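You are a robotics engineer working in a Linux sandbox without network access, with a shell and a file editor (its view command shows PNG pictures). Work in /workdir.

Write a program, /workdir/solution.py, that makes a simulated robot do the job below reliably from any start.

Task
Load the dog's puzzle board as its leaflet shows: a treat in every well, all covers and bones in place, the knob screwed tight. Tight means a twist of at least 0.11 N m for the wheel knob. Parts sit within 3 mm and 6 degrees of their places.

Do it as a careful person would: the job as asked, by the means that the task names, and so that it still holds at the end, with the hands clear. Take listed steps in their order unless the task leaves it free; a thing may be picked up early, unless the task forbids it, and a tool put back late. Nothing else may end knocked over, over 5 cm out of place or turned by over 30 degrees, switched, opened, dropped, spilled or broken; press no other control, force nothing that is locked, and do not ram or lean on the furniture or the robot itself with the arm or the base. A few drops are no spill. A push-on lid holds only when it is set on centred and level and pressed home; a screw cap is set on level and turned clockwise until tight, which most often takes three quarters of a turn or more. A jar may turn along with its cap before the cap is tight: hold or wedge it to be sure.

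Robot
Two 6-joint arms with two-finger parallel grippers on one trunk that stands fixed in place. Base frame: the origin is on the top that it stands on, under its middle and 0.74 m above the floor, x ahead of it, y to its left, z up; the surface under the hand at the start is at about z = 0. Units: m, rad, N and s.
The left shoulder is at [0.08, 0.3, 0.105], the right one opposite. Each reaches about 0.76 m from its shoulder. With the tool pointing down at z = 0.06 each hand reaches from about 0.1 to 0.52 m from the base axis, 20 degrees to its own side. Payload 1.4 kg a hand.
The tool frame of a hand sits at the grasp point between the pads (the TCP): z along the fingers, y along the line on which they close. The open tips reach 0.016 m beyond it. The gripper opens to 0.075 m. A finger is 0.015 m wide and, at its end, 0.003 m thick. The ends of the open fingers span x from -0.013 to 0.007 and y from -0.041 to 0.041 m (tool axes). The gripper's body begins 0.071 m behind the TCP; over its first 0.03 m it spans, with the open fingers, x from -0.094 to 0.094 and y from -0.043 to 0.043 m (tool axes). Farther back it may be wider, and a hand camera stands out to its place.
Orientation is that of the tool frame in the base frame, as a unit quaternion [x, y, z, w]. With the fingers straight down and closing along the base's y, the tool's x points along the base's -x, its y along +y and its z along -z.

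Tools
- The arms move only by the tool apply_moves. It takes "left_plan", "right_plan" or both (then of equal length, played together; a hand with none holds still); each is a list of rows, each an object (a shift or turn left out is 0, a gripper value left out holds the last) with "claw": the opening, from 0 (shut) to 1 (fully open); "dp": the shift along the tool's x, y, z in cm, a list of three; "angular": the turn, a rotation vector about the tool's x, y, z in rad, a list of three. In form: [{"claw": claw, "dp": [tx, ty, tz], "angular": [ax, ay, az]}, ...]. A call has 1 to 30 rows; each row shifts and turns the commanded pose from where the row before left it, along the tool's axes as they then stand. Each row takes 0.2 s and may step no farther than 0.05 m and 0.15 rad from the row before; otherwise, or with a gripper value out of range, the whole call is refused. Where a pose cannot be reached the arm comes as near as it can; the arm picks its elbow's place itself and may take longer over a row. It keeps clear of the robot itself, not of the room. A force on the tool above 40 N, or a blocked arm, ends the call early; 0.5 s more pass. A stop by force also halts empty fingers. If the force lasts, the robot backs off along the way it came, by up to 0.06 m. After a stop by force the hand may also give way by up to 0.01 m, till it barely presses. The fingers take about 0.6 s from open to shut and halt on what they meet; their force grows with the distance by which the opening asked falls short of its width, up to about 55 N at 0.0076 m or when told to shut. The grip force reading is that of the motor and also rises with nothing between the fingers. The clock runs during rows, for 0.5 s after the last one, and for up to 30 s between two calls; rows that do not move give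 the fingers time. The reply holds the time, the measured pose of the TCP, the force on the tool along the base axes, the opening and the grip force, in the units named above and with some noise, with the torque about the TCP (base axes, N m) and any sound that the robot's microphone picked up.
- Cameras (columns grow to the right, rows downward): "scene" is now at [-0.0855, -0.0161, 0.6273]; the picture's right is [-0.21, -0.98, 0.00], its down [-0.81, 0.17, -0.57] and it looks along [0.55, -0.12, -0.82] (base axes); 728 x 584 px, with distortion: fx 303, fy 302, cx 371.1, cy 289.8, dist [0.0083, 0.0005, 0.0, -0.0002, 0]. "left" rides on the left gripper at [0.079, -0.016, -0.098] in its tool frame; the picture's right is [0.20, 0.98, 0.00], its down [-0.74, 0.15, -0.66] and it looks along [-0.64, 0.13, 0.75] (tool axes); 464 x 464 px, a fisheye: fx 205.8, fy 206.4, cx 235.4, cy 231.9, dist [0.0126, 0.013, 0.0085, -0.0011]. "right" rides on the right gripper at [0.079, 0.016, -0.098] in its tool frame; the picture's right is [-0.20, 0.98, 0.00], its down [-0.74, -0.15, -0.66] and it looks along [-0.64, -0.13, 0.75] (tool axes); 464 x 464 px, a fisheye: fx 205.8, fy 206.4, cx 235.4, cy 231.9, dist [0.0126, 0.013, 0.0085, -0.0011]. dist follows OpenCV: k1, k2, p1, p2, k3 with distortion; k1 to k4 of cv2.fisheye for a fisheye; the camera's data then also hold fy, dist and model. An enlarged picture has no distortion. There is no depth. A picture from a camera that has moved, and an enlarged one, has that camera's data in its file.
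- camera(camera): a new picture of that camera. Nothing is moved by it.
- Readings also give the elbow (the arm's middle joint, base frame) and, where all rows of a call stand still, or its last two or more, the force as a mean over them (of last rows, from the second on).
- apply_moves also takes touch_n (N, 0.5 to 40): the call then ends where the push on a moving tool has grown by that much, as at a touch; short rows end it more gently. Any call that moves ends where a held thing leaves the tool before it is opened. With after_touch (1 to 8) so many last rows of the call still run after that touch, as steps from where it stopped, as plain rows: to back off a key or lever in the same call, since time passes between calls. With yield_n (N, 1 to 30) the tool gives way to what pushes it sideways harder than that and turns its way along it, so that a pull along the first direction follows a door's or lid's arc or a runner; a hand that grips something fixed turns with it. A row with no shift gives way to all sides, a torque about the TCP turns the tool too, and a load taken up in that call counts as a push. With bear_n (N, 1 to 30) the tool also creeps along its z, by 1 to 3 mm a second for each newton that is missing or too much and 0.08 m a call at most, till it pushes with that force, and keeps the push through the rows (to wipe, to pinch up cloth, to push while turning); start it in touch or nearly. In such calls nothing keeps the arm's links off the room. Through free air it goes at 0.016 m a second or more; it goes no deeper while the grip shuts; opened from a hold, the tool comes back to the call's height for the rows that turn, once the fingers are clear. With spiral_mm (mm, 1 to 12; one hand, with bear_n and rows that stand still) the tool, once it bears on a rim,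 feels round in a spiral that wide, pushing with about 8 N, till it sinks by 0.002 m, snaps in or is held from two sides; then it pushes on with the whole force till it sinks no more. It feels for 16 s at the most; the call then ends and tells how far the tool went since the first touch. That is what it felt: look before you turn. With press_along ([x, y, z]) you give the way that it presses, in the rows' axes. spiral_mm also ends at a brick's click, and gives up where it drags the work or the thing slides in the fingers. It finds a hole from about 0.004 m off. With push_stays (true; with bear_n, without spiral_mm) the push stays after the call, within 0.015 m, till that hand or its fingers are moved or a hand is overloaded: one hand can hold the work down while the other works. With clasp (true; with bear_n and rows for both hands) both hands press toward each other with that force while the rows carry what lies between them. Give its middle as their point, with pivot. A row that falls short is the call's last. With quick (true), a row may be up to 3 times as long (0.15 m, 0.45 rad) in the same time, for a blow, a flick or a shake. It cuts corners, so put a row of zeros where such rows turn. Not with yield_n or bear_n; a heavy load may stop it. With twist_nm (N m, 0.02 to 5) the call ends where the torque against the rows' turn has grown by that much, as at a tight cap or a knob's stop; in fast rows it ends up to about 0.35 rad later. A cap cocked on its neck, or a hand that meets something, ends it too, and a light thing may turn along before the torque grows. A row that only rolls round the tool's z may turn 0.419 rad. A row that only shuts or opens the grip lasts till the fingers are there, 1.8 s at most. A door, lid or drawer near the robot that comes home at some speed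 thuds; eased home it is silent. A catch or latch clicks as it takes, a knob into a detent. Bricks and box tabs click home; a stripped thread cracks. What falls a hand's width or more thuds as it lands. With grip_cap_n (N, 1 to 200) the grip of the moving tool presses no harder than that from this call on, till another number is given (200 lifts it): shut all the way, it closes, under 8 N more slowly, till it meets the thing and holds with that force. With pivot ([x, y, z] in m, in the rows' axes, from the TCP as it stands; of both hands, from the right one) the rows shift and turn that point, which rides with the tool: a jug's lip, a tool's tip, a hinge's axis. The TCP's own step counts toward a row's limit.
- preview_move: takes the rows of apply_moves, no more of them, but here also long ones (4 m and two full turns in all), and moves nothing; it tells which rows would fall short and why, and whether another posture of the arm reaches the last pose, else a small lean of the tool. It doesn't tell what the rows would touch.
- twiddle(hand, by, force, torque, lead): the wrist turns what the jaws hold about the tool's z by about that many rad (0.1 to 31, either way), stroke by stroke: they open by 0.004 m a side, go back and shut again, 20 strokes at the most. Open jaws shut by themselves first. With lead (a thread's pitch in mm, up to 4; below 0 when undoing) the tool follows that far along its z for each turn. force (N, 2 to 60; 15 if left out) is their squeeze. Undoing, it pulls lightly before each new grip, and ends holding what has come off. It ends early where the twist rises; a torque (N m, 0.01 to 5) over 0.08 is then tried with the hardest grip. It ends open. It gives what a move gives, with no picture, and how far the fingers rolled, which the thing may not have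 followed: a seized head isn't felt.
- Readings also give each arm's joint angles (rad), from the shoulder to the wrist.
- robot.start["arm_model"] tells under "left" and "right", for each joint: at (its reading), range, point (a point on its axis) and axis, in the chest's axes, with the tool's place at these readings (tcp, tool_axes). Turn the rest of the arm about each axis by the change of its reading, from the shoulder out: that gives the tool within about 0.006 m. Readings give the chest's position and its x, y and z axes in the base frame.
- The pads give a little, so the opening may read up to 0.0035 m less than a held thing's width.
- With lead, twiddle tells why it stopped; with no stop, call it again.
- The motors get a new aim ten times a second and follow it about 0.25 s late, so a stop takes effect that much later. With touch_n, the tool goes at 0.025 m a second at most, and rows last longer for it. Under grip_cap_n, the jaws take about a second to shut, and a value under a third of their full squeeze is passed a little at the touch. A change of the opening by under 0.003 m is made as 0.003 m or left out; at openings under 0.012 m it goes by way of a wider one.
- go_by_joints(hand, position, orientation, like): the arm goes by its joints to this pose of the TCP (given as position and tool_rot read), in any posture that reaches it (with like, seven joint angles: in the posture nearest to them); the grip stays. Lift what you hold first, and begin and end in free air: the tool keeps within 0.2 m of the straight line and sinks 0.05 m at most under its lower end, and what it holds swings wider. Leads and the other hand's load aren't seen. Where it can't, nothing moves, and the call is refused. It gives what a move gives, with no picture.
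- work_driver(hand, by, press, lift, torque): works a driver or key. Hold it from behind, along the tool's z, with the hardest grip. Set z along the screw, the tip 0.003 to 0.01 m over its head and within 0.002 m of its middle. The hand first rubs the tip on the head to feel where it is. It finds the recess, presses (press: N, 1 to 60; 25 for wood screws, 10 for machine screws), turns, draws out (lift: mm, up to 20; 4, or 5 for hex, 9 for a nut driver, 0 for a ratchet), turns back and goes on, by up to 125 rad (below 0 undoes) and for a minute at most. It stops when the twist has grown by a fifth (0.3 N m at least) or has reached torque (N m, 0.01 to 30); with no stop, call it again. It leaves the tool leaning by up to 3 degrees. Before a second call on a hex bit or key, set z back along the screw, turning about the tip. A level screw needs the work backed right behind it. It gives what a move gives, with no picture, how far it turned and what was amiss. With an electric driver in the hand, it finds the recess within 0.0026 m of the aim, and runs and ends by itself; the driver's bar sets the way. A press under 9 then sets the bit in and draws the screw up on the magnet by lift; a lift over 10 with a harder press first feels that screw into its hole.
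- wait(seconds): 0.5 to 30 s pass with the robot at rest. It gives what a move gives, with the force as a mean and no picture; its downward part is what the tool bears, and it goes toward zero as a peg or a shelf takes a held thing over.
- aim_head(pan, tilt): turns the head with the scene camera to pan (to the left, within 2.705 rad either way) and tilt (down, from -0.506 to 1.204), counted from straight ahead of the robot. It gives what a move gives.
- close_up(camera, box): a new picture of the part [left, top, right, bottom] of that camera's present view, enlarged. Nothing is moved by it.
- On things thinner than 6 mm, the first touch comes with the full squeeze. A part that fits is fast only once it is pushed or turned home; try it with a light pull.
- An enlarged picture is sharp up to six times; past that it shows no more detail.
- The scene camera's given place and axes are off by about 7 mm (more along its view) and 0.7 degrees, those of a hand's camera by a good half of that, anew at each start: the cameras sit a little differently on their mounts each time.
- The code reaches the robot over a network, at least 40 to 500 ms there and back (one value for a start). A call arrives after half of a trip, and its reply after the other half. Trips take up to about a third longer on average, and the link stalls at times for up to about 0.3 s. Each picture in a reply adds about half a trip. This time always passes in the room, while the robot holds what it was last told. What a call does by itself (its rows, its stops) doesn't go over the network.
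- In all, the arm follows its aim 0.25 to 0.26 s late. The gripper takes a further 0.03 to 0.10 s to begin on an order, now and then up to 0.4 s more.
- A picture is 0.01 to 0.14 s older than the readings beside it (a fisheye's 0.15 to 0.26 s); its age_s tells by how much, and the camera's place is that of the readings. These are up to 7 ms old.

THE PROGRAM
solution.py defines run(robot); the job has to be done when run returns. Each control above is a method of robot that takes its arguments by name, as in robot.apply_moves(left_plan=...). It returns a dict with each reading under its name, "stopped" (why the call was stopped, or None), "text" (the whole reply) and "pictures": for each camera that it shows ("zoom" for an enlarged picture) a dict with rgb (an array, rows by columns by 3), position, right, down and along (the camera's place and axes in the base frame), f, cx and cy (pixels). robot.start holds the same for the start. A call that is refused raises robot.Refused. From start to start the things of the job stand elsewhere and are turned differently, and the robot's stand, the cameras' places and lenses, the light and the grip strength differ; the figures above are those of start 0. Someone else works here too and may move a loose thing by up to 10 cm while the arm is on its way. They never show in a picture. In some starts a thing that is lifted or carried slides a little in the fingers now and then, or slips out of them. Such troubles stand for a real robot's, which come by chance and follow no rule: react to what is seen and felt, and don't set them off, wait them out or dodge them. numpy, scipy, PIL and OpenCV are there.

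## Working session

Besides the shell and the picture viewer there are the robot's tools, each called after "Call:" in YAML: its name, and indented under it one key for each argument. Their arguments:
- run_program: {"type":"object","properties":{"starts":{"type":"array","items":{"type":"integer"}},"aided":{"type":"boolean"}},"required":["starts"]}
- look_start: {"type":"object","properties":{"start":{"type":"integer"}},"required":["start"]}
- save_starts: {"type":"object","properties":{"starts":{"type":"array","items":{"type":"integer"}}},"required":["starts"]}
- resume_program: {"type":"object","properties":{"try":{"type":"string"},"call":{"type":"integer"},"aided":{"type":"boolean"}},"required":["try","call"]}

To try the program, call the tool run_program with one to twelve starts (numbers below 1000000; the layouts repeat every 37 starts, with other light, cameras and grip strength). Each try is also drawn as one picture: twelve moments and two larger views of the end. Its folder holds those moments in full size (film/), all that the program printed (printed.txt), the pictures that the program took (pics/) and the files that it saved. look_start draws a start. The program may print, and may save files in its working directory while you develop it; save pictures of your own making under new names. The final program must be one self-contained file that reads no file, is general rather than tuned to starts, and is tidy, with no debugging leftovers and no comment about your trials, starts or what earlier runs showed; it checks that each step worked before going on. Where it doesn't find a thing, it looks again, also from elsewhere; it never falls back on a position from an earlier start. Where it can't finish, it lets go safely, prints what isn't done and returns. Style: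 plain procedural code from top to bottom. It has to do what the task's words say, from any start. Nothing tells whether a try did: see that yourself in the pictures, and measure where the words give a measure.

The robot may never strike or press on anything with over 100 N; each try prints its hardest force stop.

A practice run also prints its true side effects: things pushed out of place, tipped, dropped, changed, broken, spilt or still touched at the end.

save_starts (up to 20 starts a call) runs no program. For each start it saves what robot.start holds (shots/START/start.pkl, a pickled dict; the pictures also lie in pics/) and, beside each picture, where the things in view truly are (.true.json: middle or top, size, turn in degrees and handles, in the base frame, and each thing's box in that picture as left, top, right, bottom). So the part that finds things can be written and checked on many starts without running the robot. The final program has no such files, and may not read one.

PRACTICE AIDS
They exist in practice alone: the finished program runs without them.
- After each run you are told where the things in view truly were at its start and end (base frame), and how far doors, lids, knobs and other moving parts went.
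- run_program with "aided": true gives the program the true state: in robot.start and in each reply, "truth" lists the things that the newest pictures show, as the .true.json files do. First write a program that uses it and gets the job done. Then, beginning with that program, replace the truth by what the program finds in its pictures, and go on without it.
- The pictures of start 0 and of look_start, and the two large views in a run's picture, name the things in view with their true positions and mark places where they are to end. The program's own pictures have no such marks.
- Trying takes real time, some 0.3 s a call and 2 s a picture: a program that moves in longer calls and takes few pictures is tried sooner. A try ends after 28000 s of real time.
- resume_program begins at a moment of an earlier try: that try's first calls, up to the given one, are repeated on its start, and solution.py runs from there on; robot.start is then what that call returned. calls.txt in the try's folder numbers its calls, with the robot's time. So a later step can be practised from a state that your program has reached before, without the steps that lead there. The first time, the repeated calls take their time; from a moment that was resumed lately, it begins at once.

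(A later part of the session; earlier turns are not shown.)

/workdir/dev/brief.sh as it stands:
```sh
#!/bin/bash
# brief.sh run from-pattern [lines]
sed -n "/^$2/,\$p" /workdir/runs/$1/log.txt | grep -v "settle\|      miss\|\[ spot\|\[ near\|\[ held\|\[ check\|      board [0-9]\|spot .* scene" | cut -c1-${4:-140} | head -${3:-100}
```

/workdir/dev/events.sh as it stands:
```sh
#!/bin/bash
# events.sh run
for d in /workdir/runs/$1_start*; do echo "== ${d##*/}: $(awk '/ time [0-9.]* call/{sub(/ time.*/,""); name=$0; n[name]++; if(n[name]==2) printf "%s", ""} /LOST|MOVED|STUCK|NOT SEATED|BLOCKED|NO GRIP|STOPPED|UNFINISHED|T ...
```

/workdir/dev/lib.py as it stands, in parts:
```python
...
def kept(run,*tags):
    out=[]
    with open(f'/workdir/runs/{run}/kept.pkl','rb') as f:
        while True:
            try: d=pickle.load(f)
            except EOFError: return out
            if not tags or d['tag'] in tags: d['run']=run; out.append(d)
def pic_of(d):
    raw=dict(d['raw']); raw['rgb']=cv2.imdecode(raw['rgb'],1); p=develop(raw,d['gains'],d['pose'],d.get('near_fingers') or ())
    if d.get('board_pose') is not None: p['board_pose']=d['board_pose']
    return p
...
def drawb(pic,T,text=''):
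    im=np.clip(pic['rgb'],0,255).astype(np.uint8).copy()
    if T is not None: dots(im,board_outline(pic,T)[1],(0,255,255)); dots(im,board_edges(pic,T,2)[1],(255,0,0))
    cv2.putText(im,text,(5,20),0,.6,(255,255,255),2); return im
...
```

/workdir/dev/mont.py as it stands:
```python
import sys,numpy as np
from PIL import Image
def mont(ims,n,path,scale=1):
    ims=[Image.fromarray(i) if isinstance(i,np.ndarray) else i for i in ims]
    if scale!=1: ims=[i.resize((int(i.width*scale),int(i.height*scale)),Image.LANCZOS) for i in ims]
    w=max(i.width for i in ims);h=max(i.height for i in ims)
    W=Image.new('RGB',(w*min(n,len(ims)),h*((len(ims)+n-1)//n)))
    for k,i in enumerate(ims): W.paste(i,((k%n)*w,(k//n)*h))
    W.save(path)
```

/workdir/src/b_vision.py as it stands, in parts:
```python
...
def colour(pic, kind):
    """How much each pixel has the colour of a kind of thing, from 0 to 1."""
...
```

Call:
run_program:
  starts: [39,40,41,43,44,45,48,49,51,53,55,56]
  aided: true

```text
start 39: the program ran to its end; ended at 1160 s after 707 calls; force stops 0; side effects: none; picture: runs/030_start39/film.png
truly, at the start (base frame, m): puzzle board middle [0.282, 0.036, 0.033], turned 72.0 degrees; dog treat middle [0.427, 0.29, 0.01], turned -94.0 degrees; dog treat middle [0.476, 0.314, 0.01], turned -71.0 degrees; dog treat middle [0.48, 0.369, 0.01], turned -48.0 degrees; dog treat middle [0.435, 0.4, 0.01], turned -25.0 degrees; dog treat middle [0.385, 0.376, 0.01], turned -2.0 degrees; dog treat middle [0.381, 0.321, 0.01], turned 21.0 degrees; dog treat middle [0.431, 0.345, 0.01], turned 44.0 degrees; puzzle wheel middle [0.495, -0.215, 0.011], turned -90.0 degrees; hiding cup middle [0.501, 0.054, 0.021], turned 104.0 degrees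; hiding cup middle [0.29, -0.199, 0.021], turned 143.0 degrees; puzzle slider middle [0.084, -0.108, 0.014], turned 51.0 degrees; locking bone middle [0.359, -0.289, 0.011], turned -36.0 degrees; puzzle slider middle [0.181, -0.267, 0.014], turned -127.0 degrees; locking bone middle [0.506, -0.345, 0.011], turned -49.0 degrees; wheel knob middle [0.503, -0.075, 0.011], turned 70.0 degrees
truly, at the end (base frame, m): puzzle board middle [0.282, 0.036, 0.033], turned 72.0 degrees; dog treat middle [0.295, 0.162, 0.018], turned 17.0 degrees; dog treat middle [0.277, 0.11, 0.018], turned -62.0 degrees; puzzle wheel middle [0.254, -0.052, 0.044], turned 72.0 degrees; hiding cup middle [0.325, 0.032, 0.047], turned 109.0 degrees; hiding cup middle [0.244, 0.058, 0.047], turned 108.0 degrees; puzzle slider middle [0.277, 0.109, 0.04], turned -108.0 degrees; locking bone middle [0.344, 0.15, 0.037], turned 73.0 degrees; puzzle slider middle [0.294, 0.165, 0.04], turned 72.0 degrees; locking bone middle [0.328, 0.094, 0.037], turned 72.0 degrees; wheel knob middle [0.254, -0.051, 0.066], turned 104.0 degrees

start 40: the program ran to its end; ended at 1245 s after 844 calls; force stops 0; side effects: none; picture: runs/030_start40/film.png
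truly, at the start (base frame, m): puzzle board middle [0.275, -0.045, 0.033], turned 0.0 degrees; dog treat middle [0.352, 0.241, 0.01], turned -105.0 degrees; dog treat middle [0.405, 0.255, 0.01], turned -82.0 degrees; dog treat middle [0.419, 0.309, 0.01], turned -59.0 degrees; dog treat middle [0.379, 0.347, 0.01], turned -36.0 degrees; dog treat middle [0.326, 0.333, 0.01], turned -13.0 degrees; dog treat middle [0.312, 0.28, 0.01], turned 10.0 degrees; dog treat middle [0.366, 0.294, 0.01], turned 33.0 degrees; puzzle wheel middle [0.489, -0.422, 0.011], turned 82.0 degrees; hiding cup middle [0.531, 0.295, 0.021], turned 108.0 degrees; hiding cup middle [0.286, 0.128, 0.021], turned 179.0 degrees; puzzle slider middle [0.251, -0.481, 0.014], turned -146.0 degrees; locking bone middle [0.291, -0.399, 0.011], turned -180.0 degrees; puzzle slider middle [0.285, -0.28, 0.014], turned -94.0 degrees; locking bone middle [0.195, -0.375, 0.011], turned 171.0 degrees; wheel knob middle [0.267, -0.197, 0.011], turned 4.0 degrees
truly, at the end (base frame, m): puzzle board middle [0.275, -0.045, 0.033], turned 0.0 degrees; dog treat middle [0.401, -0.019, 0.018], turned -58.0 degrees; dog treat middle [0.342, -0.02, 0.018], turned -13.0 degrees; puzzle wheel middle [0.183, -0.045, 0.044], turned -1.0 degrees; hiding cup middle [0.283, -0.087, 0.047], turned -172.0 degrees; hiding cup middle [0.284, -0.003, 0.047], turned 179.0 degrees; puzzle slider middle [0.344, -0.018, 0.04], turned 0.0 degrees; locking bone middle [0.344, -0.072, 0.037], turned 180.0 degrees; puzzle slider middle [0.402, -0.018, 0.04], turned 180.0 degrees; locking bone middle [0.402, -0.072, 0.037], turned 0.0 degrees; wheel knob middle [0.183, -0.045, 0.066], turned 27.0 degrees

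start 41: the program ran to its end; ended at 1002 s after 713 calls; force stops 0; side effects: none; picture: runs/030_start41/film.png
truly, at the start (base frame, m): puzzle board middle [0.362, 0.274, 0.033], turned -92.0 degrees; dog treat middle [0.377, 0.533, 0.01], turned -73.0 degrees; dog treat middle [0.415, 0.573, 0.01], turned -50.0 degrees; dog treat middle [0.399, 0.625, 0.01], turned -27.0 degrees; dog treat middle [0.346, 0.638, 0.01], turned -4.0 degrees; dog treat middle [0.308, 0.598, 0.01], turned 19.0 degrees; dog treat middle [0.324, 0.546, 0.01], turned 42.0 degrees; dog treat middle [0.362, 0.585, 0.01], turned 65.0 degrees; puzzle wheel middle [0.379, -0.004, 0.011], turned 106.0 degrees; hiding cup middle [0.508, 0.417, 0.021], turned -105.0 degrees; hiding cup middle [0.523, 0.192, 0.021], turned 167.0 degrees; puzzle slider middle [0.17, 0.199, 0.014], turned 65.0 degrees; locking bone middle [0.206, -0.065, 0.011], turned -80.0 degrees; puzzle slider middle [0.121, -0.084, 0.014], turned 135.0 degrees; locking bone middle [0.123, 0.093, 0.011], turned 176.0 degrees; wheel knob middle [0.487, 0.116, 0.011], turned 80.0 degrees
truly, at the end (base frame, m): puzzle board middle [0.362, 0.274, 0.033], turned -92.0 degrees; puzzle wheel middle [0.365, 0.366, 0.044], turned -92.0 degrees; hiding cup middle [0.403, 0.265, 0.047], turned -107.0 degrees; hiding cup middle [0.32, 0.267, 0.047], turned 165.0 degrees; puzzle slider middle [0.384, 0.146, 0.04], turned 88.0 degrees; locking bone middle [0.33, 0.15, 0.037], turned -92.0 degrees; puzzle slider middle [0.386, 0.206, 0.04], turned -92.0 degrees; locking bone middle [0.333, 0.206, 0.037], turned 88.0 degrees; wheel knob middle [0.365, 0.366, 0.066], turned 80.0 degrees; juicer lid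 middle [0.37, -0.335, 0.046], turned -90.0 degrees

start 43: the program ran to its end; ended at 1237 s after 1322 calls; force stops 0; side effects: none; picture: runs/030_start43/film.png
truly, at the start (base frame, m): puzzle board middle [0.288, -0.076, 0.033], turned 21.0 degrees; dog treat middle [0.464, 0.227, 0.01], turned -93.0 degrees; dog treat middle [0.513, 0.252, 0.01], turned -70.0 degrees; dog treat middle [0.516, 0.307, 0.01], turned -47.0 degrees; dog treat middle [0.47, 0.337, 0.01], turned -24.0 degrees; dog treat middle [0.421, 0.312, 0.01], turned -1.0 degrees; dog treat middle [0.418, 0.257, 0.01], turned 22.0 degrees; dog treat middle [0.467, 0.282, 0.01], turned 45.0 degrees; puzzle wheel middle [0.448, -0.413, 0.011], turned 15.0 degrees; hiding cup middle [0.164, 0.208, 0.021], turned -73.0 degrees; hiding cup middle [0.511, -0.092, 0.021], turned 83.0 degrees; puzzle slider middle [0.309, -0.349, 0.014], turned -149.0 degrees; locking bone middle [0.327, -0.518, 0.011], turned 89.0 degrees; puzzle slider middle [0.201, -0.395, 0.014], turned 152.0 degrees; locking bone middle [0.278, -0.267, 0.011], turned -3.0 degrees; wheel knob middle [0.497, -0.258, 0.011], turned -169.0 degrees
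truly, at the end (base frame, m): puzzle board middle [0.288, -0.076, 0.033], turned 21.0 degrees; dog treat middle [0.464, 0.227, 0.01], turned -93.0 degrees; dog treat middle [0.513, 0.252, 0.01], turned -70.0 degrees; dog treat middle [0.516, 0.307, 0.01], turned -47.0 degrees; dog treat middle [0.47, 0.337, 0.01], turned -24.0 degrees; dog treat middle [0.421, 0.312, 0.01], turned -1.0 degrees; dog treat middle [0.215, -0.035, 0.039], turned 16.0 degrees; dog treat middle [0.467, 0.282, 0.01], turned 45.0 degrees; puzzle wheel middle [0.448, -0.413, 0.011], turned 15.0 degrees; hiding cup middle [0.164, 0.208, 0.021], turned -73.0 degrees; hiding cup middle [0.511, -0.092, 0.021], turned 83.0 degrees; puzzle slider middle [0.309, -0.349, 0.014], turned -149.0 degrees; locking bone middle [0.327, -0.518, 0.011], turned 89.0 degrees; puzzle slider middle [0.201, -0.395, 0.014], turned 152.0 degrees; locking bone middle [0.278, -0.267, 0.011], turned -3.0 degrees; wheel knob middle [0.497, -0.258, 0.011], turned -169.0 degrees
Not done: treat 1, treat 2, treat 3, treat 4, treat 5, treat 6, treat 7, wheel, knob, cup 1, cup 2, slider 1, slider 2, bone 1, bone 2 (the treat 1 would not go in).

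start 44: the program ran to its end; ended at 1379 s after 824 calls; force stops 0; side effects: none; picture: runs/030_start44/film.png
truly, at the start (base frame, m): puzzle board middle [0.36, -0.09, 0.033], turned -90.0 degrees; dog treat middle [0.374, 0.16, 0.01], turned -93.0 degrees; dog treat middle [0.423, 0.184, 0.01], turned -70.0 degrees; dog treat middle [0.426, 0.239, 0.01], turned -47.0 degrees; dog treat middle [0.38, 0.269, 0.01], turned -24.0 degrees; dog treat middle [0.331, 0.245, 0.01], turned -1.0 degrees; dog treat middle [0.328, 0.19, 0.01], turned 22.0 degrees; dog treat middle [0.377, 0.214, 0.01], turned 45.0 degrees; puzzle wheel middle [0.617, -0.444, 0.011], turned 33.0 degrees; hiding cup middle [0.5, -0.093, 0.021], turned -175.0 degrees; hiding cup middle [0.191, -0.021, 0.021], turned 45.0 degrees; puzzle slider middle [0.453, -0.389, 0.014], turned -18.0 degrees; locking bone middle [0.333, -0.561, 0.011], turned 144.0 degrees; puzzle slider middle [0.19, -0.327, 0.014], turned 77.0 degrees; locking bone middle [0.16, -0.254, 0.011], turned -16.0 degrees; wheel knob middle [0.478, -0.218, 0.011], turned 1.0 degrees
truly, at the end (base frame, m): puzzle board middle [0.36, -0.09, 0.033], turned -90.0 degrees; dog treat middle [0.386, -0.214, 0.018], turned -125.0 degrees; dog treat middle [0.387, -0.159, 0.018], turned 57.0 degrees; dog treat middle [0.402, -0.099, 0.018], turned 70.0 degrees; dog treat middle [0.317, -0.099, 0.018], turned 85.0 degrees; puzzle wheel middle [0.361, 0.002, 0.044], turned -90.0 degrees; hiding cup middle [0.317, -0.097, 0.047], turned -174.0 degrees; hiding cup middle [0.402, -0.098, 0.047], turned 27.0 degrees; puzzle slider middle [0.387, -0.157, 0.04], turned 91.0 degrees; locking bone middle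 [0.333, -0.158, 0.037], turned 90.0 degrees; puzzle slider middle [0.387, -0.215, 0.04], turned 90.0 degrees; locking bone middle [0.332, -0.216, 0.037], turned -90.0 degrees; wheel knob middle [0.36, 0.002, 0.066], turned 73.0 degrees

start 45: the program ran to its end; ended at 1568 s after 872 calls; force stops 0; side effects: none; picture: runs/030_start45/film.png
truly, at the start (base frame, m): puzzle board middle [0.31, -0.033, 0.033], turned -86.0 degrees; dog treat middle [0.332, 0.214, 0.01], turned -89.0 degrees; dog treat middle [0.379, 0.242, 0.01], turned -66.0 degrees; dog treat middle [0.378, 0.297, 0.01], turned -43.0 degrees; dog treat middle [0.33, 0.324, 0.01], turned -20.0 degrees; dog treat middle [0.283, 0.296, 0.01], turned 3.0 degrees; dog treat middle [0.284, 0.241, 0.01], turned 26.0 degrees; dog treat middle [0.331, 0.269, 0.01], turned 49.0 degrees; puzzle wheel middle [0.486, -0.29, 0.011], turned -177.0 degrees; hiding cup middle [0.467, 0.05, 0.021], turned 118.0 degrees; hiding cup middle [0.449, -0.044, 0.021], turned 85.0 degrees; puzzle slider middle [0.361, -0.373, 0.014], turned -85.0 degrees; locking bone middle [0.349, -0.302, 0.011], turned -140.0 degrees; puzzle slider middle [0.291, -0.488, 0.014], turned -124.0 degrees; locking bone middle [0.244, -0.362, 0.011], turned 56.0 degrees; wheel knob middle [0.528, -0.044, 0.011], turned 83.0 degrees
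truly, at the end (base frame, m): puzzle board middle [0.31, -0.033, 0.033], turned -86.0 degrees; dog treat middle [0.341, -0.098, 0.018], turned -162.0 degrees; dog treat middle [0.268, -0.045, 0.018], turned -69.0 degrees; dog treat middle [0.345, -0.155, 0.018], turned -127.0 degrees; puzzle wheel middle [0.304, 0.059, 0.044], turned -85.0 degrees; hiding cup middle [0.353, -0.037, 0.047], turned 130.0 degrees; hiding cup middle [0.269, -0.043, 0.047], turned 82.0 degrees; puzzle slider middle [0.342, -0.098, 0.04], turned -86.0 degrees; locking bone middle [0.289, -0.102, 0.037], turned -85.0 degrees; puzzle slider middle [0.347, -0.155, 0.04], turned -86.0 degrees; locking bone middle [0.295, -0.16, 0.037], turned 94.0 degrees; wheel knob middle [0.303, 0.059, 0.066], turned 83.0 degrees

start 48: the program ran to its end; ended at 1221 s after 716 calls; force stops 0; side effects: none; picture: runs/030_start48/film.png
truly, at the start (base frame, m): puzzle board middle [0.344, -0.072, 0.033], turned -89.0 degrees; dog treat middle [0.479, 0.185, 0.01], turned -88.0 degrees; dog treat middle [0.526, 0.214, 0.01], turned -65.0 degrees; dog treat middle [0.524, 0.269, 0.01], turned -42.0 degrees; dog treat middle [0.476, 0.295, 0.01], turned -19.0 degrees; dog treat middle [0.429, 0.266, 0.01], turned 4.0 degrees; dog treat middle [0.431, 0.211, 0.01], turned 27.0 degrees; dog treat middle [0.478, 0.24, 0.01], turned 50.0 degrees; puzzle wheel middle [0.587, -0.388, 0.011], turned -174.0 degrees; hiding cup middle [0.487, -0.042, 0.021], turned 104.0 degrees; hiding cup middle [0.497, -0.2, 0.021], turned -27.0 degrees; puzzle slider middle [0.202, -0.22, 0.014], turned 75.0 degrees; locking bone middle [0.352, -0.31, 0.011], turned -71.0 degrees; puzzle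 slider middle [0.259, -0.401, 0.014], turned -86.0 degrees; locking bone middle [0.438, -0.371, 0.011], turned 177.0 degrees; wheel knob middle [0.334, -0.445, 0.011], turned -160.0 degrees
truly, at the end (base frame, m): puzzle board middle [0.344, -0.072, 0.033], turned -89.0 degrees; dog treat middle [0.372, -0.196, 0.018], turned -131.0 degrees; puzzle wheel middle [0.342, 0.02, 0.044], turned -89.0 degrees; hiding cup middle [0.302, -0.081, 0.047], turned 106.0 degrees; hiding cup middle [0.387, -0.08, 0.047], turned -25.0 degrees; puzzle slider middle [0.372, -0.139, 0.04], turned 91.0 degrees; locking bone middle [0.32, -0.198, 0.037], turned 91.0 degrees; puzzle slider middle [0.373, -0.197, 0.04], turned -89.0 degrees; locking bone middle [0.319, -0.14, 0.037], turned -89.0 degrees; wheel knob middle [0.342, 0.02, 0.066], turned -78.0 degrees

start 49: the program ran to its end; ended at 1052 s after 705 calls; force stops 0; side effects: none; picture: runs/030_start49/film.png
truly, at the start (base frame, m): puzzle board middle [0.33, 0.062, 0.033], turned -91.0 degrees; dog treat middle [0.375, 0.34, 0.01], turned -119.0 degrees; dog treat middle [0.43, 0.341, 0.01], turned -96.0 degrees; dog treat middle [0.457, 0.389, 0.01], turned -73.0 degrees; dog treat middle [0.429, 0.436, 0.01], turned -50.0 degrees; dog treat middle [0.374, 0.435, 0.01], turned -27.0 degrees; dog treat middle [0.347, 0.387, 0.01], turned -4.0 degrees; dog treat middle [0.402, 0.388, 0.01], turned 19.0 degrees; puzzle wheel middle [0.511, -0.293, 0.011], turned 109.0 degrees; hiding cup middle [0.52, 0.205, 0.021], turned 23.0 degrees; hiding cup middle [0.518, 0.02, 0.021], turned -150.0 degrees; puzzle slider middle [0.171, -0.007, 0.014], turned 135.0 degrees; locking bone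 middle [0.207, -0.209, 0.011], turned 56.0 degrees; puzzle slider middle [0.294, -0.336, 0.014], turned 92.0 degrees; locking bone middle [0.33, -0.251, 0.011], turned -121.0 degrees; wheel knob middle [0.544, -0.13, 0.011], turned -13.0 degrees
truly, at the end (base frame, m): puzzle board middle [0.33, 0.062, 0.033], turned -91.0 degrees; dog treat middle [0.354, -0.064, 0.018], turned -110.0 degrees; puzzle wheel middle [0.332, 0.154, 0.044], turned -92.0 degrees; hiding cup middle [0.373, 0.054, 0.047], turned 19.0 degrees; hiding cup middle [0.288, 0.055, 0.047], turned -170.0 degrees; puzzle slider middle [0.356, -0.005, 0.04], turned -91.0 degrees; locking bone middle [0.301, -0.063, 0.037], turned 89.0 degrees; puzzle slider middle [0.354, -0.063, 0.04], turned 89.0 degrees; locking bone middle [0.302, -0.006, 0.037], turned -91.0 degrees; wheel knob middle [0.331, 0.154, 0.066], turned -15.0 degrees

start 51: the program ran to its end; ended at 1198 s after 706 calls; force stops 0; side effects: none; picture: runs/030_start51/film.png
truly, at the start (base frame, m): puzzle board middle [0.363, 0.251, 0.033], turned -91.0 degrees; dog treat middle [0.322, 0.55, 0.01], turned -86.0 degrees; dog treat middle [0.368, 0.581, 0.01], turned -63.0 degrees; dog treat middle [0.364, 0.636, 0.01], turned -40.0 degrees; dog treat middle [0.315, 0.66, 0.01], turned -17.0 degrees; dog treat middle [0.269, 0.63, 0.01], turned 6.0 degrees; dog treat middle [0.272, 0.575, 0.01], turned 29.0 degrees; dog treat middle [0.318, 0.605, 0.01], turned 52.0 degrees; puzzle wheel middle [0.532, -0.042, 0.011], turned -10.0 degrees; hiding cup middle [0.515, 0.192, 0.021], turned 173.0 degrees; hiding cup middle [0.196, 0.285, 0.021], turned -175.0 degrees; puzzle slider middle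 [0.384, -0.167, 0.014], turned 136.0 degrees; locking bone middle [0.333, -0.032, 0.011], turned -32.0 degrees; puzzle slider middle [0.223, 0.064, 0.014], turned 154.0 degrees; locking bone middle [0.102, -0.028, 0.011], turned 55.0 degrees; wheel knob middle [0.498, 0.08, 0.011], turned -91.0 degrees
truly, at the end (base frame, m): puzzle board middle [0.363, 0.251, 0.033], turned -91.0 degrees; puzzle wheel middle [0.365, 0.344, 0.044], turned -89.0 degrees; hiding cup middle [0.404, 0.243, 0.047], turned 173.0 degrees; hiding cup middle [0.32, 0.243, 0.047], turned -173.0 degrees; puzzle slider middle [0.389, 0.124, 0.04], turned 89.0 degrees; locking bone middle [0.337, 0.183, 0.037], turned -91.0 degrees; puzzle slider middle [0.389, 0.182, 0.04], turned -91.0 degrees; locking bone middle [0.336, 0.126, 0.037], turned 88.0 degrees; wheel knob middle [0.364, 0.343, 0.066], turned -5.0 degrees

start 53: the program ran to its end; ended at 1003 s after 690 calls; force stops 0; side effects: none; picture: runs/030_start53/film.png
truly, at the start (base frame, m): puzzle board middle [0.241, 0.068, 0.033], turned -91.0 degrees; dog treat middle [0.281, 0.341, 0.01], turned -88.0 degrees; dog treat middle [0.327, 0.371, 0.01], turned -65.0 degrees; dog treat middle [0.325, 0.426, 0.01], turned -42.0 degrees; dog treat middle [0.276, 0.451, 0.01], turned -19.0 degrees; dog treat middle [0.229, 0.422, 0.01], turned 4.0 degrees; dog treat middle [0.232, 0.367, 0.01], turned 27.0 degrees; dog treat middle [0.278, 0.396, 0.01], turned 50.0 degrees; puzzle wheel middle [0.6, -0.248, 0.011], turned 40.0 degrees; hiding cup middle [0.528, -0.036, 0.021], turned -175.0 degrees; hiding cup middle [0.43, 0.237, 0.021], turned -167.0 degrees; puzzle slider middle [0.258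, -0.195, 0.014], turned 109.0 degrees; locking bone middle [0.188, -0.162, 0.011], turned -17.0 degrees; puzzle slider middle [0.313, -0.266, 0.014], turned -63.0 degrees; locking bone middle [0.381, -0.175, 0.011], turned 75.0 degrees; wheel knob middle [0.387, -0.039, 0.011], turned 103.0 degrees
truly, at the end (base frame, m): puzzle board middle [0.241, 0.069, 0.033], turned -91.0 degrees; dog treat middle [0.198, 0.061, 0.018], turned -88.0 degrees; dog treat middle [0.264, -0.057, 0.018], turned -133.0 degrees; dog treat middle [0.264, 0.001, 0.018], turned -110.0 degrees; puzzle wheel middle [0.243, 0.16, 0.044], turned -91.0 degrees; hiding cup middle [0.199, 0.061, 0.047], turned -136.0 degrees; hiding cup middle [0.282, 0.06, 0.047], turned -168.0 degrees; puzzle slider middle [0.267, 0.001, 0.04], turned 89.0 degrees; locking bone middle [0.211, -0.058, 0.037], turned -91.0 degrees; puzzle slider middle [0.265, -0.058, 0.04], turned -91.0 degrees; locking bone middle [0.213, 0.002, 0.037], turned 89.0 degrees; wheel knob middle [0.243, 0.161, 0.066], turned 100.0 degrees

start 55: the program ran to its end; ended at 1076 s after 595 calls; force stops 0; side effects: none; picture: runs/030_start55/film.png
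truly, at the start (base frame, m): puzzle board middle [0.31, 0.01, 0.033], turned -90.0 degrees; dog treat middle [0.346, 0.273, 0.01], turned -88.0 degrees; dog treat middle [0.393, 0.302, 0.01], turned -65.0 degrees; dog treat middle [0.392, 0.357, 0.01], turned -42.0 degrees; dog treat middle [0.343, 0.383, 0.01], turned -19.0 degrees; dog treat middle [0.297, 0.354, 0.01], turned 4.0 degrees; dog treat middle [0.298, 0.299, 0.01], turned 27.0 degrees; dog treat middle [0.345, 0.328, 0.01], turned 50.0 degrees; puzzle wheel middle [0.352, -0.288, 0.011], turned 0.0 degrees; hiding cup middle [0.089, 0.058, 0.021], turned -16.0 degrees; hiding cup middle [0.116, -0.016, 0.021], turned 85.0 degrees; puzzle slider middle [0.468, 0.058, 0.014], turned -130.0 degrees; locking bone middle [0.446, -0.174, 0.011], turned -91.0 degrees; locking bone middle [0.22, -0.252, 0.011], turned -178.0 degrees; wheel knob middle [0.113, -0.103, 0.011], turned 77.0 degrees; treat tray middle [0.345, 0.328, 0.005], turned -88.0 degrees
truly, at the end (base frame, m): puzzle board middle [0.31, 0.01, 0.033], turned -90.0 degrees; dog treat middle [0.336, -0.116, 0.018], turned -121.0 degrees; puzzle wheel middle [0.31, 0.102, 0.044], turned -90.0 degrees; hiding cup middle [0.267, 0.001, 0.047], turned 5.0 degrees; hiding cup middle [0.352, 0.002, 0.047], turned 86.0 degrees; puzzle slider middle [0.337, -0.058, 0.04], turned -91.0 degrees; locking bone middle [0.446, -0.174, 0.011], turned -91.0 degrees; puzzle slider middle [0.15, -0.363, 0.014], turned 31.0 degrees; locking bone middle [0.22, -0.252, 0.011], turned -178.0 degrees; wheel knob middle [0.31, 0.102, 0.066], turned 75.0 degrees
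Not done: slider 2, bone 1, bone 2 (no loose slider was found).

start 56: the program ran to its end; ended at 1069 s after 660 calls; force stops 0; side effects: none; picture: runs/030_start56/film.png
truly, at the start (base frame, m): puzzle board middle [0.215, -0.071, 0.033], turned -82.0 degrees; dog treat middle [0.413, 0.185, 0.01], turned -86.0 degrees; dog treat middle [0.459, 0.215, 0.01], turned -63.0 degrees; dog treat middle [0.455, 0.27, 0.01], turned -40.0 degrees; dog treat middle [0.406, 0.294, 0.01], turned -17.0 degrees; dog treat middle [0.36, 0.264, 0.01], turned 6.0 degrees; dog treat middle [0.364, 0.209, 0.01], turned 29.0 degrees; dog treat middle [0.41, 0.24, 0.01], turned 52.0 degrees; puzzle wheel middle [0.483, -0.429, 0.011], turned -60.0 degrees; hiding cup middle [0.199, 0.195, 0.021], turned -14.0 degrees; hiding cup middle [0.594, 0.305, 0.021], turned 40.0 degrees; puzzle slider middle [0.411, -0.117, 0.014], turned 149.0 degrees; locking bone middle [0.382, -0.238, 0.011], turned 154.0 degrees; puzzle slider middle [0.345, -0.368, 0.014], turned 64.0 degrees; locking bone middle [0.235, -0.387, 0.011], turned 34.0 degrees; wheel knob middle [0.503, -0.226, 0.011], turned -170.0 degrees
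truly, at the end (base frame, m): puzzle board middle [0.215, -0.071, 0.033], turned -82.0 degrees; dog treat middle [0.258, -0.19, 0.018], turned -124.0 degrees; dog treat middle [0.249, -0.134, 0.018], turned -89.0 degrees; puzzle wheel middle [0.201, 0.02, 0.044], turned -80.0 degrees; hiding cup middle [0.257, -0.073, 0.047], turned 3.0 degrees; hiding cup middle [0.174, -0.085, 0.047], turned -2.0 degrees; puzzle slider middle [0.251, -0.134, 0.04], turned 98.0 degrees; locking bone middle [0.198, -0.142, 0.037], turned -82.0 degrees; puzzle slider middle [0.26, -0.193, 0.04], turned 98.0 degrees; locking bone middle [0.207, -0.198, 0.037], turned -82.0 degrees; wheel knob middle [0.202, 0.02, 0.066], turned -171.0 degrees
```

```bash
cd /workdir && dev/events.sh 030 130 | cut -c1-170 | head -120
```

```text
== 030_start39: 
   treat 1: MOVED treat [-11.66 -27.26 0.16]
   knob: STOPPED apply_moves 794.4 stopped in row 30 (right hand): the torque grew by the amount asked; the commanded pose is now the meas
   slider 2: STUCK slider 2
   rounds: treat 1 x2
== 030_start40: 
   knob: STOPPED apply_moves 728.4 stopped in row 8 (right hand): the torque grew by the amount asked; the commanded pose is now the measu
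      3    slider 1: STUCK slider 1
   rounds: bone 2 x2 slider 1 x2
== 030_start41: 
   treat 4: MOVED treat [-38.95 -36.84 -0.51]
   knob: STOPPED apply_moves 702.6 stopped in row 4 (left hand): the torque grew by the amount asked; the commanded pose is now the measur
   rounds: treat 4 x2
== 030_start43: 
   treat 1:UNFINISHED ['treat 1', 'treat 2', 'treat 3', 'treat 4', 'treat 5', 'treat 6', 'treat 7', 'wheel', 'knob', 'cup 1', 'cup 2', 'slide
   rounds: treat 1 x12
== 030_start44: 
   wheel: STOPPED apply_moves 561.2 stopped in row 23 (left hand): the held thing left the tool; the commanded pose is now the measured one
   wheel: LOST wheel 0.0 [213.72 52.92 95.85]
   knob: STOPPED apply_moves 969.2 stopped in row 11 (right hand): the torque grew by the amount asked; the commanded pose is now the meas
      2    bone 1: NOT SEATED bone 1
   rounds: bone 1 x2 wheel x3 treat 6 x2 treat 7 x2
== 030_start45: 
   knob: NO GRIP knob
   knob: STOPPED apply_moves 914.5 stopped in row 8 (right hand): the torque grew by the amount asked; the commanded pose is now the measu
   cup 1: STOPPED apply_moves 964.3 stopped in row 9 (left hand): the held thing left the tool; the commanded pose is now the measured one
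   cup 1: LOST cup 0.01 [351.61 -29.33 52.57]
   cup 1: MOVED cup on its side [ 2.15 -10.93 -0.91]
   cup 1: MOVED cup on its side [102.17 8.17 -30.21]
   cup 1: MOVED cup on its side [105.05 -3.91 -31.13]
   cup 1: MOVED cup on its side [106.78 -4.18 -32.59]
   cup 1: MOVED cup on its side [109.46 -1.26 -31.67]
   cup 1: MOVED cup on its side [10.37 -9.44 -4.65]
   cup 1: MOVED cup on its side [ 97.22 6.76 -27.29]
   cup 1: MOVED cup on its side [ -8.85 -19.25 -0.66]
   rounds: cup 1 x11 knob x2
== 030_start48: 
   knob: STOPPED apply_moves 879.9 stopped in row 16 (right hand): the torque grew by the amount asked; the commanded pose is now the meas
   knob: STOPPED apply_moves 898.6 stopped in row 2 (right hand): the torque grew by the amount asked; the commanded pose is now the measu
   rounds: treat 6 x2 treat 7 x2
== 030_start49: 
   treat 4: MOVED treat [23.58 61.68 0.3 ]
   treat 6: MOVED treat [ 9.44 26.47 1.35]
   knob: STOPPED apply_moves 773.7 stopped in row 22 (left hand): the torque grew by the amount asked; the commanded pose is now the measu
   rounds: wheel x2 knob x2 treat 4 x2 treat 6 x2
== 030_start51: 
   wheel: STOPPED apply_moves 405.2 stopped in row 6 (right hand): the held thing left the tool; the commanded pose is now the measured one
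   wheel: LOST wheel 0.0 [386.57 6.58 91.29]
   knob: STOPPED apply_moves 801.1 stopped in row 12 (left hand): the torque grew by the amount asked; the commanded pose is now the measu
   rounds: wheel x2 slider 2 x2
== 030_start53: 
   slider 1: STUCK slider 1
   rounds: wheel x2
== 030_start55: 
   knob: STOPPED apply_moves 795.5 stopped in row 21 (left hand): the torque grew by the amount asked; the commanded pose is now the measu
   slider 1: STUCK slider 1
   slider 2:UNFINISHED ['slider 2', 'bone 1', 'bone 2'] no loose slider was found
   rounds:
== 030_start56: 
   knob: STOPPED apply_moves 731.9 stopped in row 24 (right hand): the torque grew by the amount asked; the commanded pose is now the meas
   rounds:
```

```bash
cd /workdir && dev/brief.sh 030_start43 "  calibrated" 90 190
```

```text
  calibrated [0.51 0.49 1.   0.55 0.56 0.4  0.58 0.8  0.39 0.79 0.86 1.12 0.63 0.47 0.91 0.55 1.13 0.97 0.65 0.8 ] vs [-3.1, -4.9, 0.0, -1.7]
    left [-1.36  0.25 -0.11 -1.68 -0.47  1.59] [2.05 0.36 6.29]
    right [-1.22  0.88  0.46  1.05  0.12 -0.55] [ 3.24 -1.78 -2.68]
  board from head 0.96
  survey board vs [-3.1, -4.9, 0.0, -1.7] tray [470. 270.] 90.0
  walls (np.float64(-0.8), np.float64(0.44500000000000095))
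  survey found {'treat': 7, 'wheel': 1, 'knob': 1, 'cup': 2, 'slider': 2, 'bone': 2}
treat 1 time 149.5 call 95
  plan treat left 0.0 tilt 0.0 turn -0.0 from [423.63 248.39   4.5 ] via False
    travel left risk 22.55 height 0.06 in 0.0
    spot treat left [424.63 249.39] 4.0 fit 0.99 vs [6.0, -7.2, -0.9, 0.0]
    near look 0.99 [0.54 1.69 0.06] vs [6.5, -5.5, -0.9, 0.0]
    gripped 20.2 6.9
    travel left risk 0.0 height 0.08 in 0.0
      board search 249 547
  board from head 0.97
  survey board vs [-3.1, -4.9, 0.0, -1.7] tray [470. 270.] 90.0
  walls (np.float64(-0.8), np.float64(0.44500000000000095))
  survey found {'treat': 7, 'wheel': 1, 'knob': 1, 'cup': 2, 'slider': 2, 'bone': 2}
    travel left risk 3.58 height 0.06 in 0.5
      board search 254 537
  board from head 0.96
  survey board vs [-3.1, -4.9, 0.0, -1.7] tray [470. 270.] 90.0
  walls (np.float64(-0.8), np.float64(0.44500000000000095))
  survey found {'treat': 7, 'wheel': 1, 'knob': 1, 'cup': 2, 'slider': 2, 'bone': 2}
    travel left risk 7.49 height 0.06 in 0.5
      board search 260 542
  board from head 0.97
  survey board vs [-3.1, -4.9, 0.0, -1.7] tray [470. 270.] 90.0
  walls (np.float64(-0.8), np.float64(0.44500000000000095))
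  survey found {'treat': 7, 'wheel': 1, 'knob': 1, 'cup': 2, 'slider': 2, 'bone': 2}
    travel left risk 5.13 height 0.06 in 0.5
      board search 257 542
  board from head 0.97
  survey board vs [-3.1, -4.9, 0.0, -1.7] tray [470. 270.] 90.0
  walls (np.float64(-0.8), np.float64(0.44500000000000095))
  survey found {'treat': 7, 'wheel': 1, 'knob': 1, 'cup': 2, 'slider': 2, 'bone': 2}
    travel left risk 4.04 height 0.06 in 0.5
      held 0.78 [-0.43  0.41  0.3   0.11 -0.58 -0.  ]
treat 1 time 251.4 call 197
  plan treat left 0.0 tilt 0.0 turn -0.0 from [212.67 -39.34  33.  ] via False
    travel left risk 0.0 height 0.06 in 0.0
    spot treat left [211.67 -40.34] 33.0 fit 1.0 vs [-2.1, -3.3, -0.4, 0.0]
    near look 0.97 [-0.29 -0.32  0.05] vs [-2.4, -3.6, -0.3, 0.0]
    gripped 20.2 6.4
    travel left risk 0.0 height 0.06 in 0.0
      board search 266 543
  board from head 0.97
  survey board vs [-3.1, -4.9, 0.0, -1.7] tray [470. 270.] 90.0
  walls (np.float64(-0.8), np.float64(0.44500000000000095))
  survey found {'treat': 7, 'wheel': 1, 'knob': 1, 'cup': 2, 'slider': 2, 'bone': 2}
    travel left risk 12.74 height 0.06 in 0.5
      board search 264 561
  board from head 0.96
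  survey board vs [-3.1, -4.9, 0.0, -1.7] tray [470. 270.] 90.0
  walls (np.float64(-0.8), np.float64(0.44500000000000095))
  survey found {'treat': 7, 'wheel': 1, 'knob': 1, 'cup': 2, 'slider': 2, 'bone': 2}
    travel left risk 10.04 height 0.06 in 0.0
      board search 270 557
  board from head 0.97
  survey board vs [-3.1, -4.9, 0.0, -1.7] tray [470. 270.] 90.0
  walls (np.float64(-0.8), np.float64(0.44500000000000095))
  survey found {'treat': 7, 'wheel': 1, 'knob': 1, 'cup': 2, 'slider': 2, 'bone': 2}
    travel left risk 13.35 height 0.06 in 0.5
      board search 272 559
  board from head 0.96
  survey board vs [-3.1, -4.9, 0.0, -1.7] tray [470. 270.] 90.0
  walls (np.float64(-0.8), np.float64(0.44500000000000095))
  survey found {'treat': 7, 'wheel': 1, 'knob': 1, 'cup': 2, 'slider': 2, 'bone': 2}
    travel left risk 9.49 height 0.06 in 0.5
      held 0.76 [-1.15  0.27  0.13  0.05 -0.49 -0.  ]
treat 1 time 342.1 call 300
  plan treat left 0.0 tilt 0.0 turn -0.0 from [211.85 -37.52  33.  ] via False
    travel left risk 0.0 height 0.06 in 0.0
    spot treat left [212.85 -36.52] 33.0 fit 0.99 vs [-2.0, -3.3, -0.5, 0.0]
    near look 0.98 [0.35 0.11 0.46] vs [-1.7, -3.1, -0.0, 0.0]
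    gripped 20.5 4.4
    travel left risk 0.0 height 0.06 in 0.0
      board search 251 525
  board from head 0.97
  survey board vs [-3.1, -4.9, 0.0, -1.7] tray [470. 270.] 90.0
  walls (np.float64(-0.8), np.float64(0.44500000000000095))
  survey found {'treat': 7, 'wheel': 1, 'knob': 1, 'cup': 2, 'slider': 2, 'bone': 2}
    travel left risk 16.12 height 0.06 in 0.5
      board search 255 539
  board from head 0.97
  survey board vs [-3.1, -4.9, 0.0, -1.7] tray [470. 270.] 90.0
  walls (np.float64(-0.8), np.float64(0.44500000000000095))
  survey found {'treat': 7, 'wheel': 1, 'knob': 1, 'cup': 2, 'slider': 2, 'bone': 2}
    travel left risk 9.7 height 0.06 in 0.5
```

```bash
cd /workdir && ls runs/030_start43/pics | sed -n 1,200p | tr '\n' ' ' | cut -c1-1800; echo; sed -n 90,125p runs/030_start43/calls.txt | cut -c1-160; python - <<'E'
import sys; sys.path.insert(0,'dev')
from lib import *
k=kept('030_start43')
print([(d['tag'],d['n']) for d in k][:120])
E
```

```text
000_left.json 000_left.png 000_right.json 000_right.png 000_scene.json 000_scene.png 005_scene.json 005_scene.png 006_scene.json 006_scene.png 007_zoom.json 007_zoom.png 008_scene.json 008_scene.png 009_zoom.json 009_zoom.png 010_zoom.json 010_zoom.png 011_zoom.json 011_zoom.png 012_zoom.json 012_zoom.png 013_zoom.json 013_zoom.png 014_zoom.json 014_zoom.png 015_zoom.json 015_zoom.png 016_zoom.json 016_zoom.png 017_zoom.json 017_zoom.png 018_zoom.json 018_zoom.png 019_zoom.json 019_zoom.png 020_zoom.json 020_zoom.png 021_zoom.json 021_zoom.png 022_zoom.json 022_zoom.png 023_zoom.json 023_zoom.png 024_scene.json 024_scene.png 025_zoom.json 025_zoom.png 028_left.json 028_left.png 030_left.json 030_left.png 034_left.json 034_left.png 037_left.json 037_left.png 041_left.json 041_left.png 044_left.json 044_left.png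 046_left.json 046_left.png 049_left.json 049_left.png 051_left.json 051_left.png 055_left.json 055_left.png 059_scene.json 059_scene.png 060_zoom.json 060_zoom.png 064_right.json 064_right.png 068_right.json 068_right.png 072_right.json 072_right.png 075_right.json 075_right.png 077_right.json 077_right.png 080_right.json 080_right.png 082_right.json 082_right.png 085_right.json 085_right.png 087_right.json 087_right.png 090_right.json 090_right.png 092_scene.json 092_scene.png 093_zoom.json 093_zoom.png 094_scene.json 094_scene.png 095_zoom.json 095_zoom.png 096_scene.json 096_scene.png 097_zoom.json 097_zoom.png 098_zoom.json 098_zoom.png 099_zoom.json 099_zoom.png 1000_zoom.json 1000_zoom.png 1001_scene.json 1001_scene.png 1002_zoom.json 1002_zoom.png 1003_zoom.json 1003_zoom.png 1004_zoom.json 1004_zoom.png 1005_zoom.json 1005_zoom.png 1006_zoom.json 1006_zoom.png 1007_zoom.json 1007_zoom.png 1008_zoom.json 1008_zoom.png 1009_zoom.json 1009_zoom.png 100_zoom.j

90 155.2 s close_up
91 155.4 s close_up
92 155.6 s close_up
93 155.8 s close_up
94 156.0 s close_up
95 156.2 s close_up
96 160.7 s apply_moves
97 160.8 s camera
98 160.9 s close_up
99 162.7 s apply_moves
100 162.8 s close_up
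101 164.2 s apply_moves
102 166.5 s apply_moves
103 168.7 s apply_moves
104 172.4 s apply_moves
105 172.6 s camera
106 172.7 s close_up
107 179.7 s apply_moves
108 181.4 s apply_moves
109 181.5 s camera
110 181.8 s close_up
111 182.3 s camera
112 182.6 s close_up
113 182.8 s close_up
114 182.9 s close_up
115 183.1 s close_up
116 183.2 s close_up
117 183.4 s close_up
118 183.6 s close_up
119 183.8 s close_up
120 184.1 s close_up
121 184.3 s close_up
122 184.4 s close_up
123 184.6 s close_up
124 184.9 s close_up
125 185.1 s close_up
[('headboard', 2), ('spot', 4), ('spot', 5), ('spot', 6), ('spot', 7), ('spot', 8), ('spot', 9), ('spot', 10), ('spot', 11), ('spot', 12), ('spot', 12), ('spot', 12), ('spot', 13), ('spot', 14), ('spot', 15), ('spot', 16), ('spot', 17), ('spot', 18), ('map', 3), ('headboard', 20), ('calib', 21), ('calib', 22), ('calib', 23), ('calib', 24), ('calib', 25), ('calib', 26), ('calib', 27), ('calib', 28), ('calib', 29), ('calib', 30), ('headboard', 32), ('calib', 33), ('calib', 34), ('calib', 35), ('calib', 36), ('calib', 37), ('calib', 38), ('calib', 39), ('calib', 40), ('calib', 41), ('calib', 42), ('headboard', 44), ('headboard', 46), ('spot', 48), ('spot', 49), ('spot', 50), ('spot', 51), ('spot', 52), ('spot', 53), ('spot', 54), ('spot', 55), ('spot', 56), ('spot', 56), ('spot', 56), ('spot', 57), ('spot', 58), ('spot', 59), ('spot', 60), ('spot', 61), ('spot', 62), ('map', 47), ('spot', 64), ('near', 65), ('handboard', 66), ('headboard', 69), ('spot', 71), ('spot', 72), ('spot', 73), ('spot', 74), ('spot', 75), ('spot', 76), ('spot', 77), ('spot', 78), ('spot', 78), ('spot', 78), ('spot', 79), ('spot', 80), ('spot', 81), ('spot', 82), ('spot', 83), ('spot', 84), ('map', 70), ('handboard', 85), ('headboard', 88), ('spot', 90), ('spot', 91), ('spot',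 92), ('spot', 93), ('spot', 94), ('spot', 95), ('spot', 96), ('spot', 97), ('spot', 97), ('spot', 97), ('spot', 98), ('spot', 99), ('spot', 100), ('spot', 101), ('spot', 102), ('spot', 103), ('map', 89), ('handboard', 104), ('headboard', 107), ('spot', 109), ('spot', 110), ('spot', 111), ('spot', 112), ('spot', 113), ('spot', 114), ('spot', 115), ('spot', 116), ('spot', 116), ('spot', 116), ('spot', 117), ('spot', 118), ('spot', 119), ('spot', 120), ('spot', 121), ('spot', 122), ('map', 108)]
```

```bash
cd /workdir/dev && python - <<'E'
import sys; sys.path.insert(0,'.')
from lib import *
k=[d for d in kept('030_start43','handboard')][:2]
ims=[]
for d in k:
    p=pic_of(d)
    im=drawb(p,d['board'],str(d['n'])); raw=np.clip(p['rgb'],0,255).astype(np.uint8)
    ims.append(np.hstack([cv2.resize(x,None,fx=1.6,fy=1.6) for x in (raw,im,np.uint8(np.dstack([colour(p,'wood')]*3)*255))]))
cv2.imwrite('/workdir/pics/show.png',np.vstack(ims[:1])[...,::-1])
E
grep "view\|calib" ../runs/030_start43/log.txt | cut -c1-150
```

```text
  viewpoints left 347 [0.92 0.51]
   view left [-1.06  0.6   1.01  1.4   0.14  0.36] fit 0.93 [ -0.97  -0.69 -10.94   1.29   0.38  -1.66]
   view left [-1.46 -0.36  2.18  1.05 -0.42  1.67] fit 0.94 [ 0.11 -8.19 -3.53 -0.57  0.27  0.48]
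   view left [-0.32  0.01  1.93  0.95  0.38 -1.65] fit 0.97 [-0.31 -0.39  0.66 -0.55 -0.06  0.  ]
   view left [-0.85  0.04  1.66  1.26 -0.18 -1.87] fit 0.95 [-0.67 -1.85 -1.03  0.14  0.06  0.14]
   view left [-1.44  0.65  0.95  1.31 -0.34  1.88] fit 0.96 [ 0.37 -1.37 -1.23 -0.02 -0.03  0.03]
   view left [-0.8  -0.1   1.9   1.05  0.35  1.42] fit 0.95 [-0.62  0.15 -0.23  0.12 -0.01 -0.09]
   view left [-0.88 -0.1   1.87  0.93 -0.06  0.11] fit 0.92 [-0.91 -0.23  0.01  0.21 -0.01  0.03]
   view left [-1.27  0.56  1.1   1.29 -0.42 -0.7 ] fit 0.91 [ 0.9   0.52  0.31  0.06 -0.09 -0.25]
   view left [-0.46  0.69  0.94  1.4   0.29 -1.57] fit 0.96 [ 0.57  0.57  0.15  0.02 -0.09  0.04]
   view left [-1.13  0.27  1.48  1.29 -0.05  1.93] fit 0.92 [-0.12  0.53  0.3   0.07  0.09  0.22]
  viewpoints right 456 [0.94 0.51]
   view right [ 1.23  0.21  1.66  1.31  0.31 -1.08] fit 0.96 [ 8.53  7.83  1.74 -1.7  -1.72  0.37]
   view right [-0.04  0.17  1.77  1.03 -0.42  1.7 ] fit 0.95 [-8.38  8.15  6.82 -0.53  0.51  0.44]
   view right [ 0.56  0.59  1.03  1.2  -0.35 -1.3 ] fit 0.95 [-0.34  2.06  2.06  0.32  0.42  0.3 ]
   view right [ 1.03 -0.34  2.07  1.28  0.45  1.66] fit 0.93 [ 1.22 -1.56 -1.46  0.23 -0.23 -0.35]
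   view right [0.8  0.56 1.06 1.15 0.08 0.85] fit 0.93 [-0.52  0.21  1.48  0.01 -0.34 -0.06]
   view right [ 0.86 -0.42  2.14  1.24 -0.11 -1.67] fit 0.94 [-0.87 -0.29  0.7   0.03  0.22 -0.03]
   view right [ 0.18 -0.1   1.89  1.18 -0.1  -0.04] fit 0.88 [-1.07 -0.24  0.48  0.22 -0.12  0.24]
   view right [ 0.43  0.78  0.82  1.41 -0.32  1.46] fit 0.9 [ 0.14 -1.43 -1.34  0.01  0.11 -0.17]
   view right [ 0.76 -0.12  1.92  1.15 -0.15  1.51] fit 0.82 [-0.57 -0.34 -0.62 -0.    0.05 -0.13]
   view right [ 0.46  0.52  1.02  1.4   0.08 -0.81] fit 0.94 [-0.56  0.25  0.13  0.15 -0.19 -0.07]
  calibrated [0.51 0.49 1.   0.55 0.56 0.4  0.58 0.8  0.39 0.79 0.86 1.12 0.63 0.47 0.91 0.55 1.13 0.97 0.65 0.8 ] vs [-3.1, -4.9, 0.0, -1.7]
```

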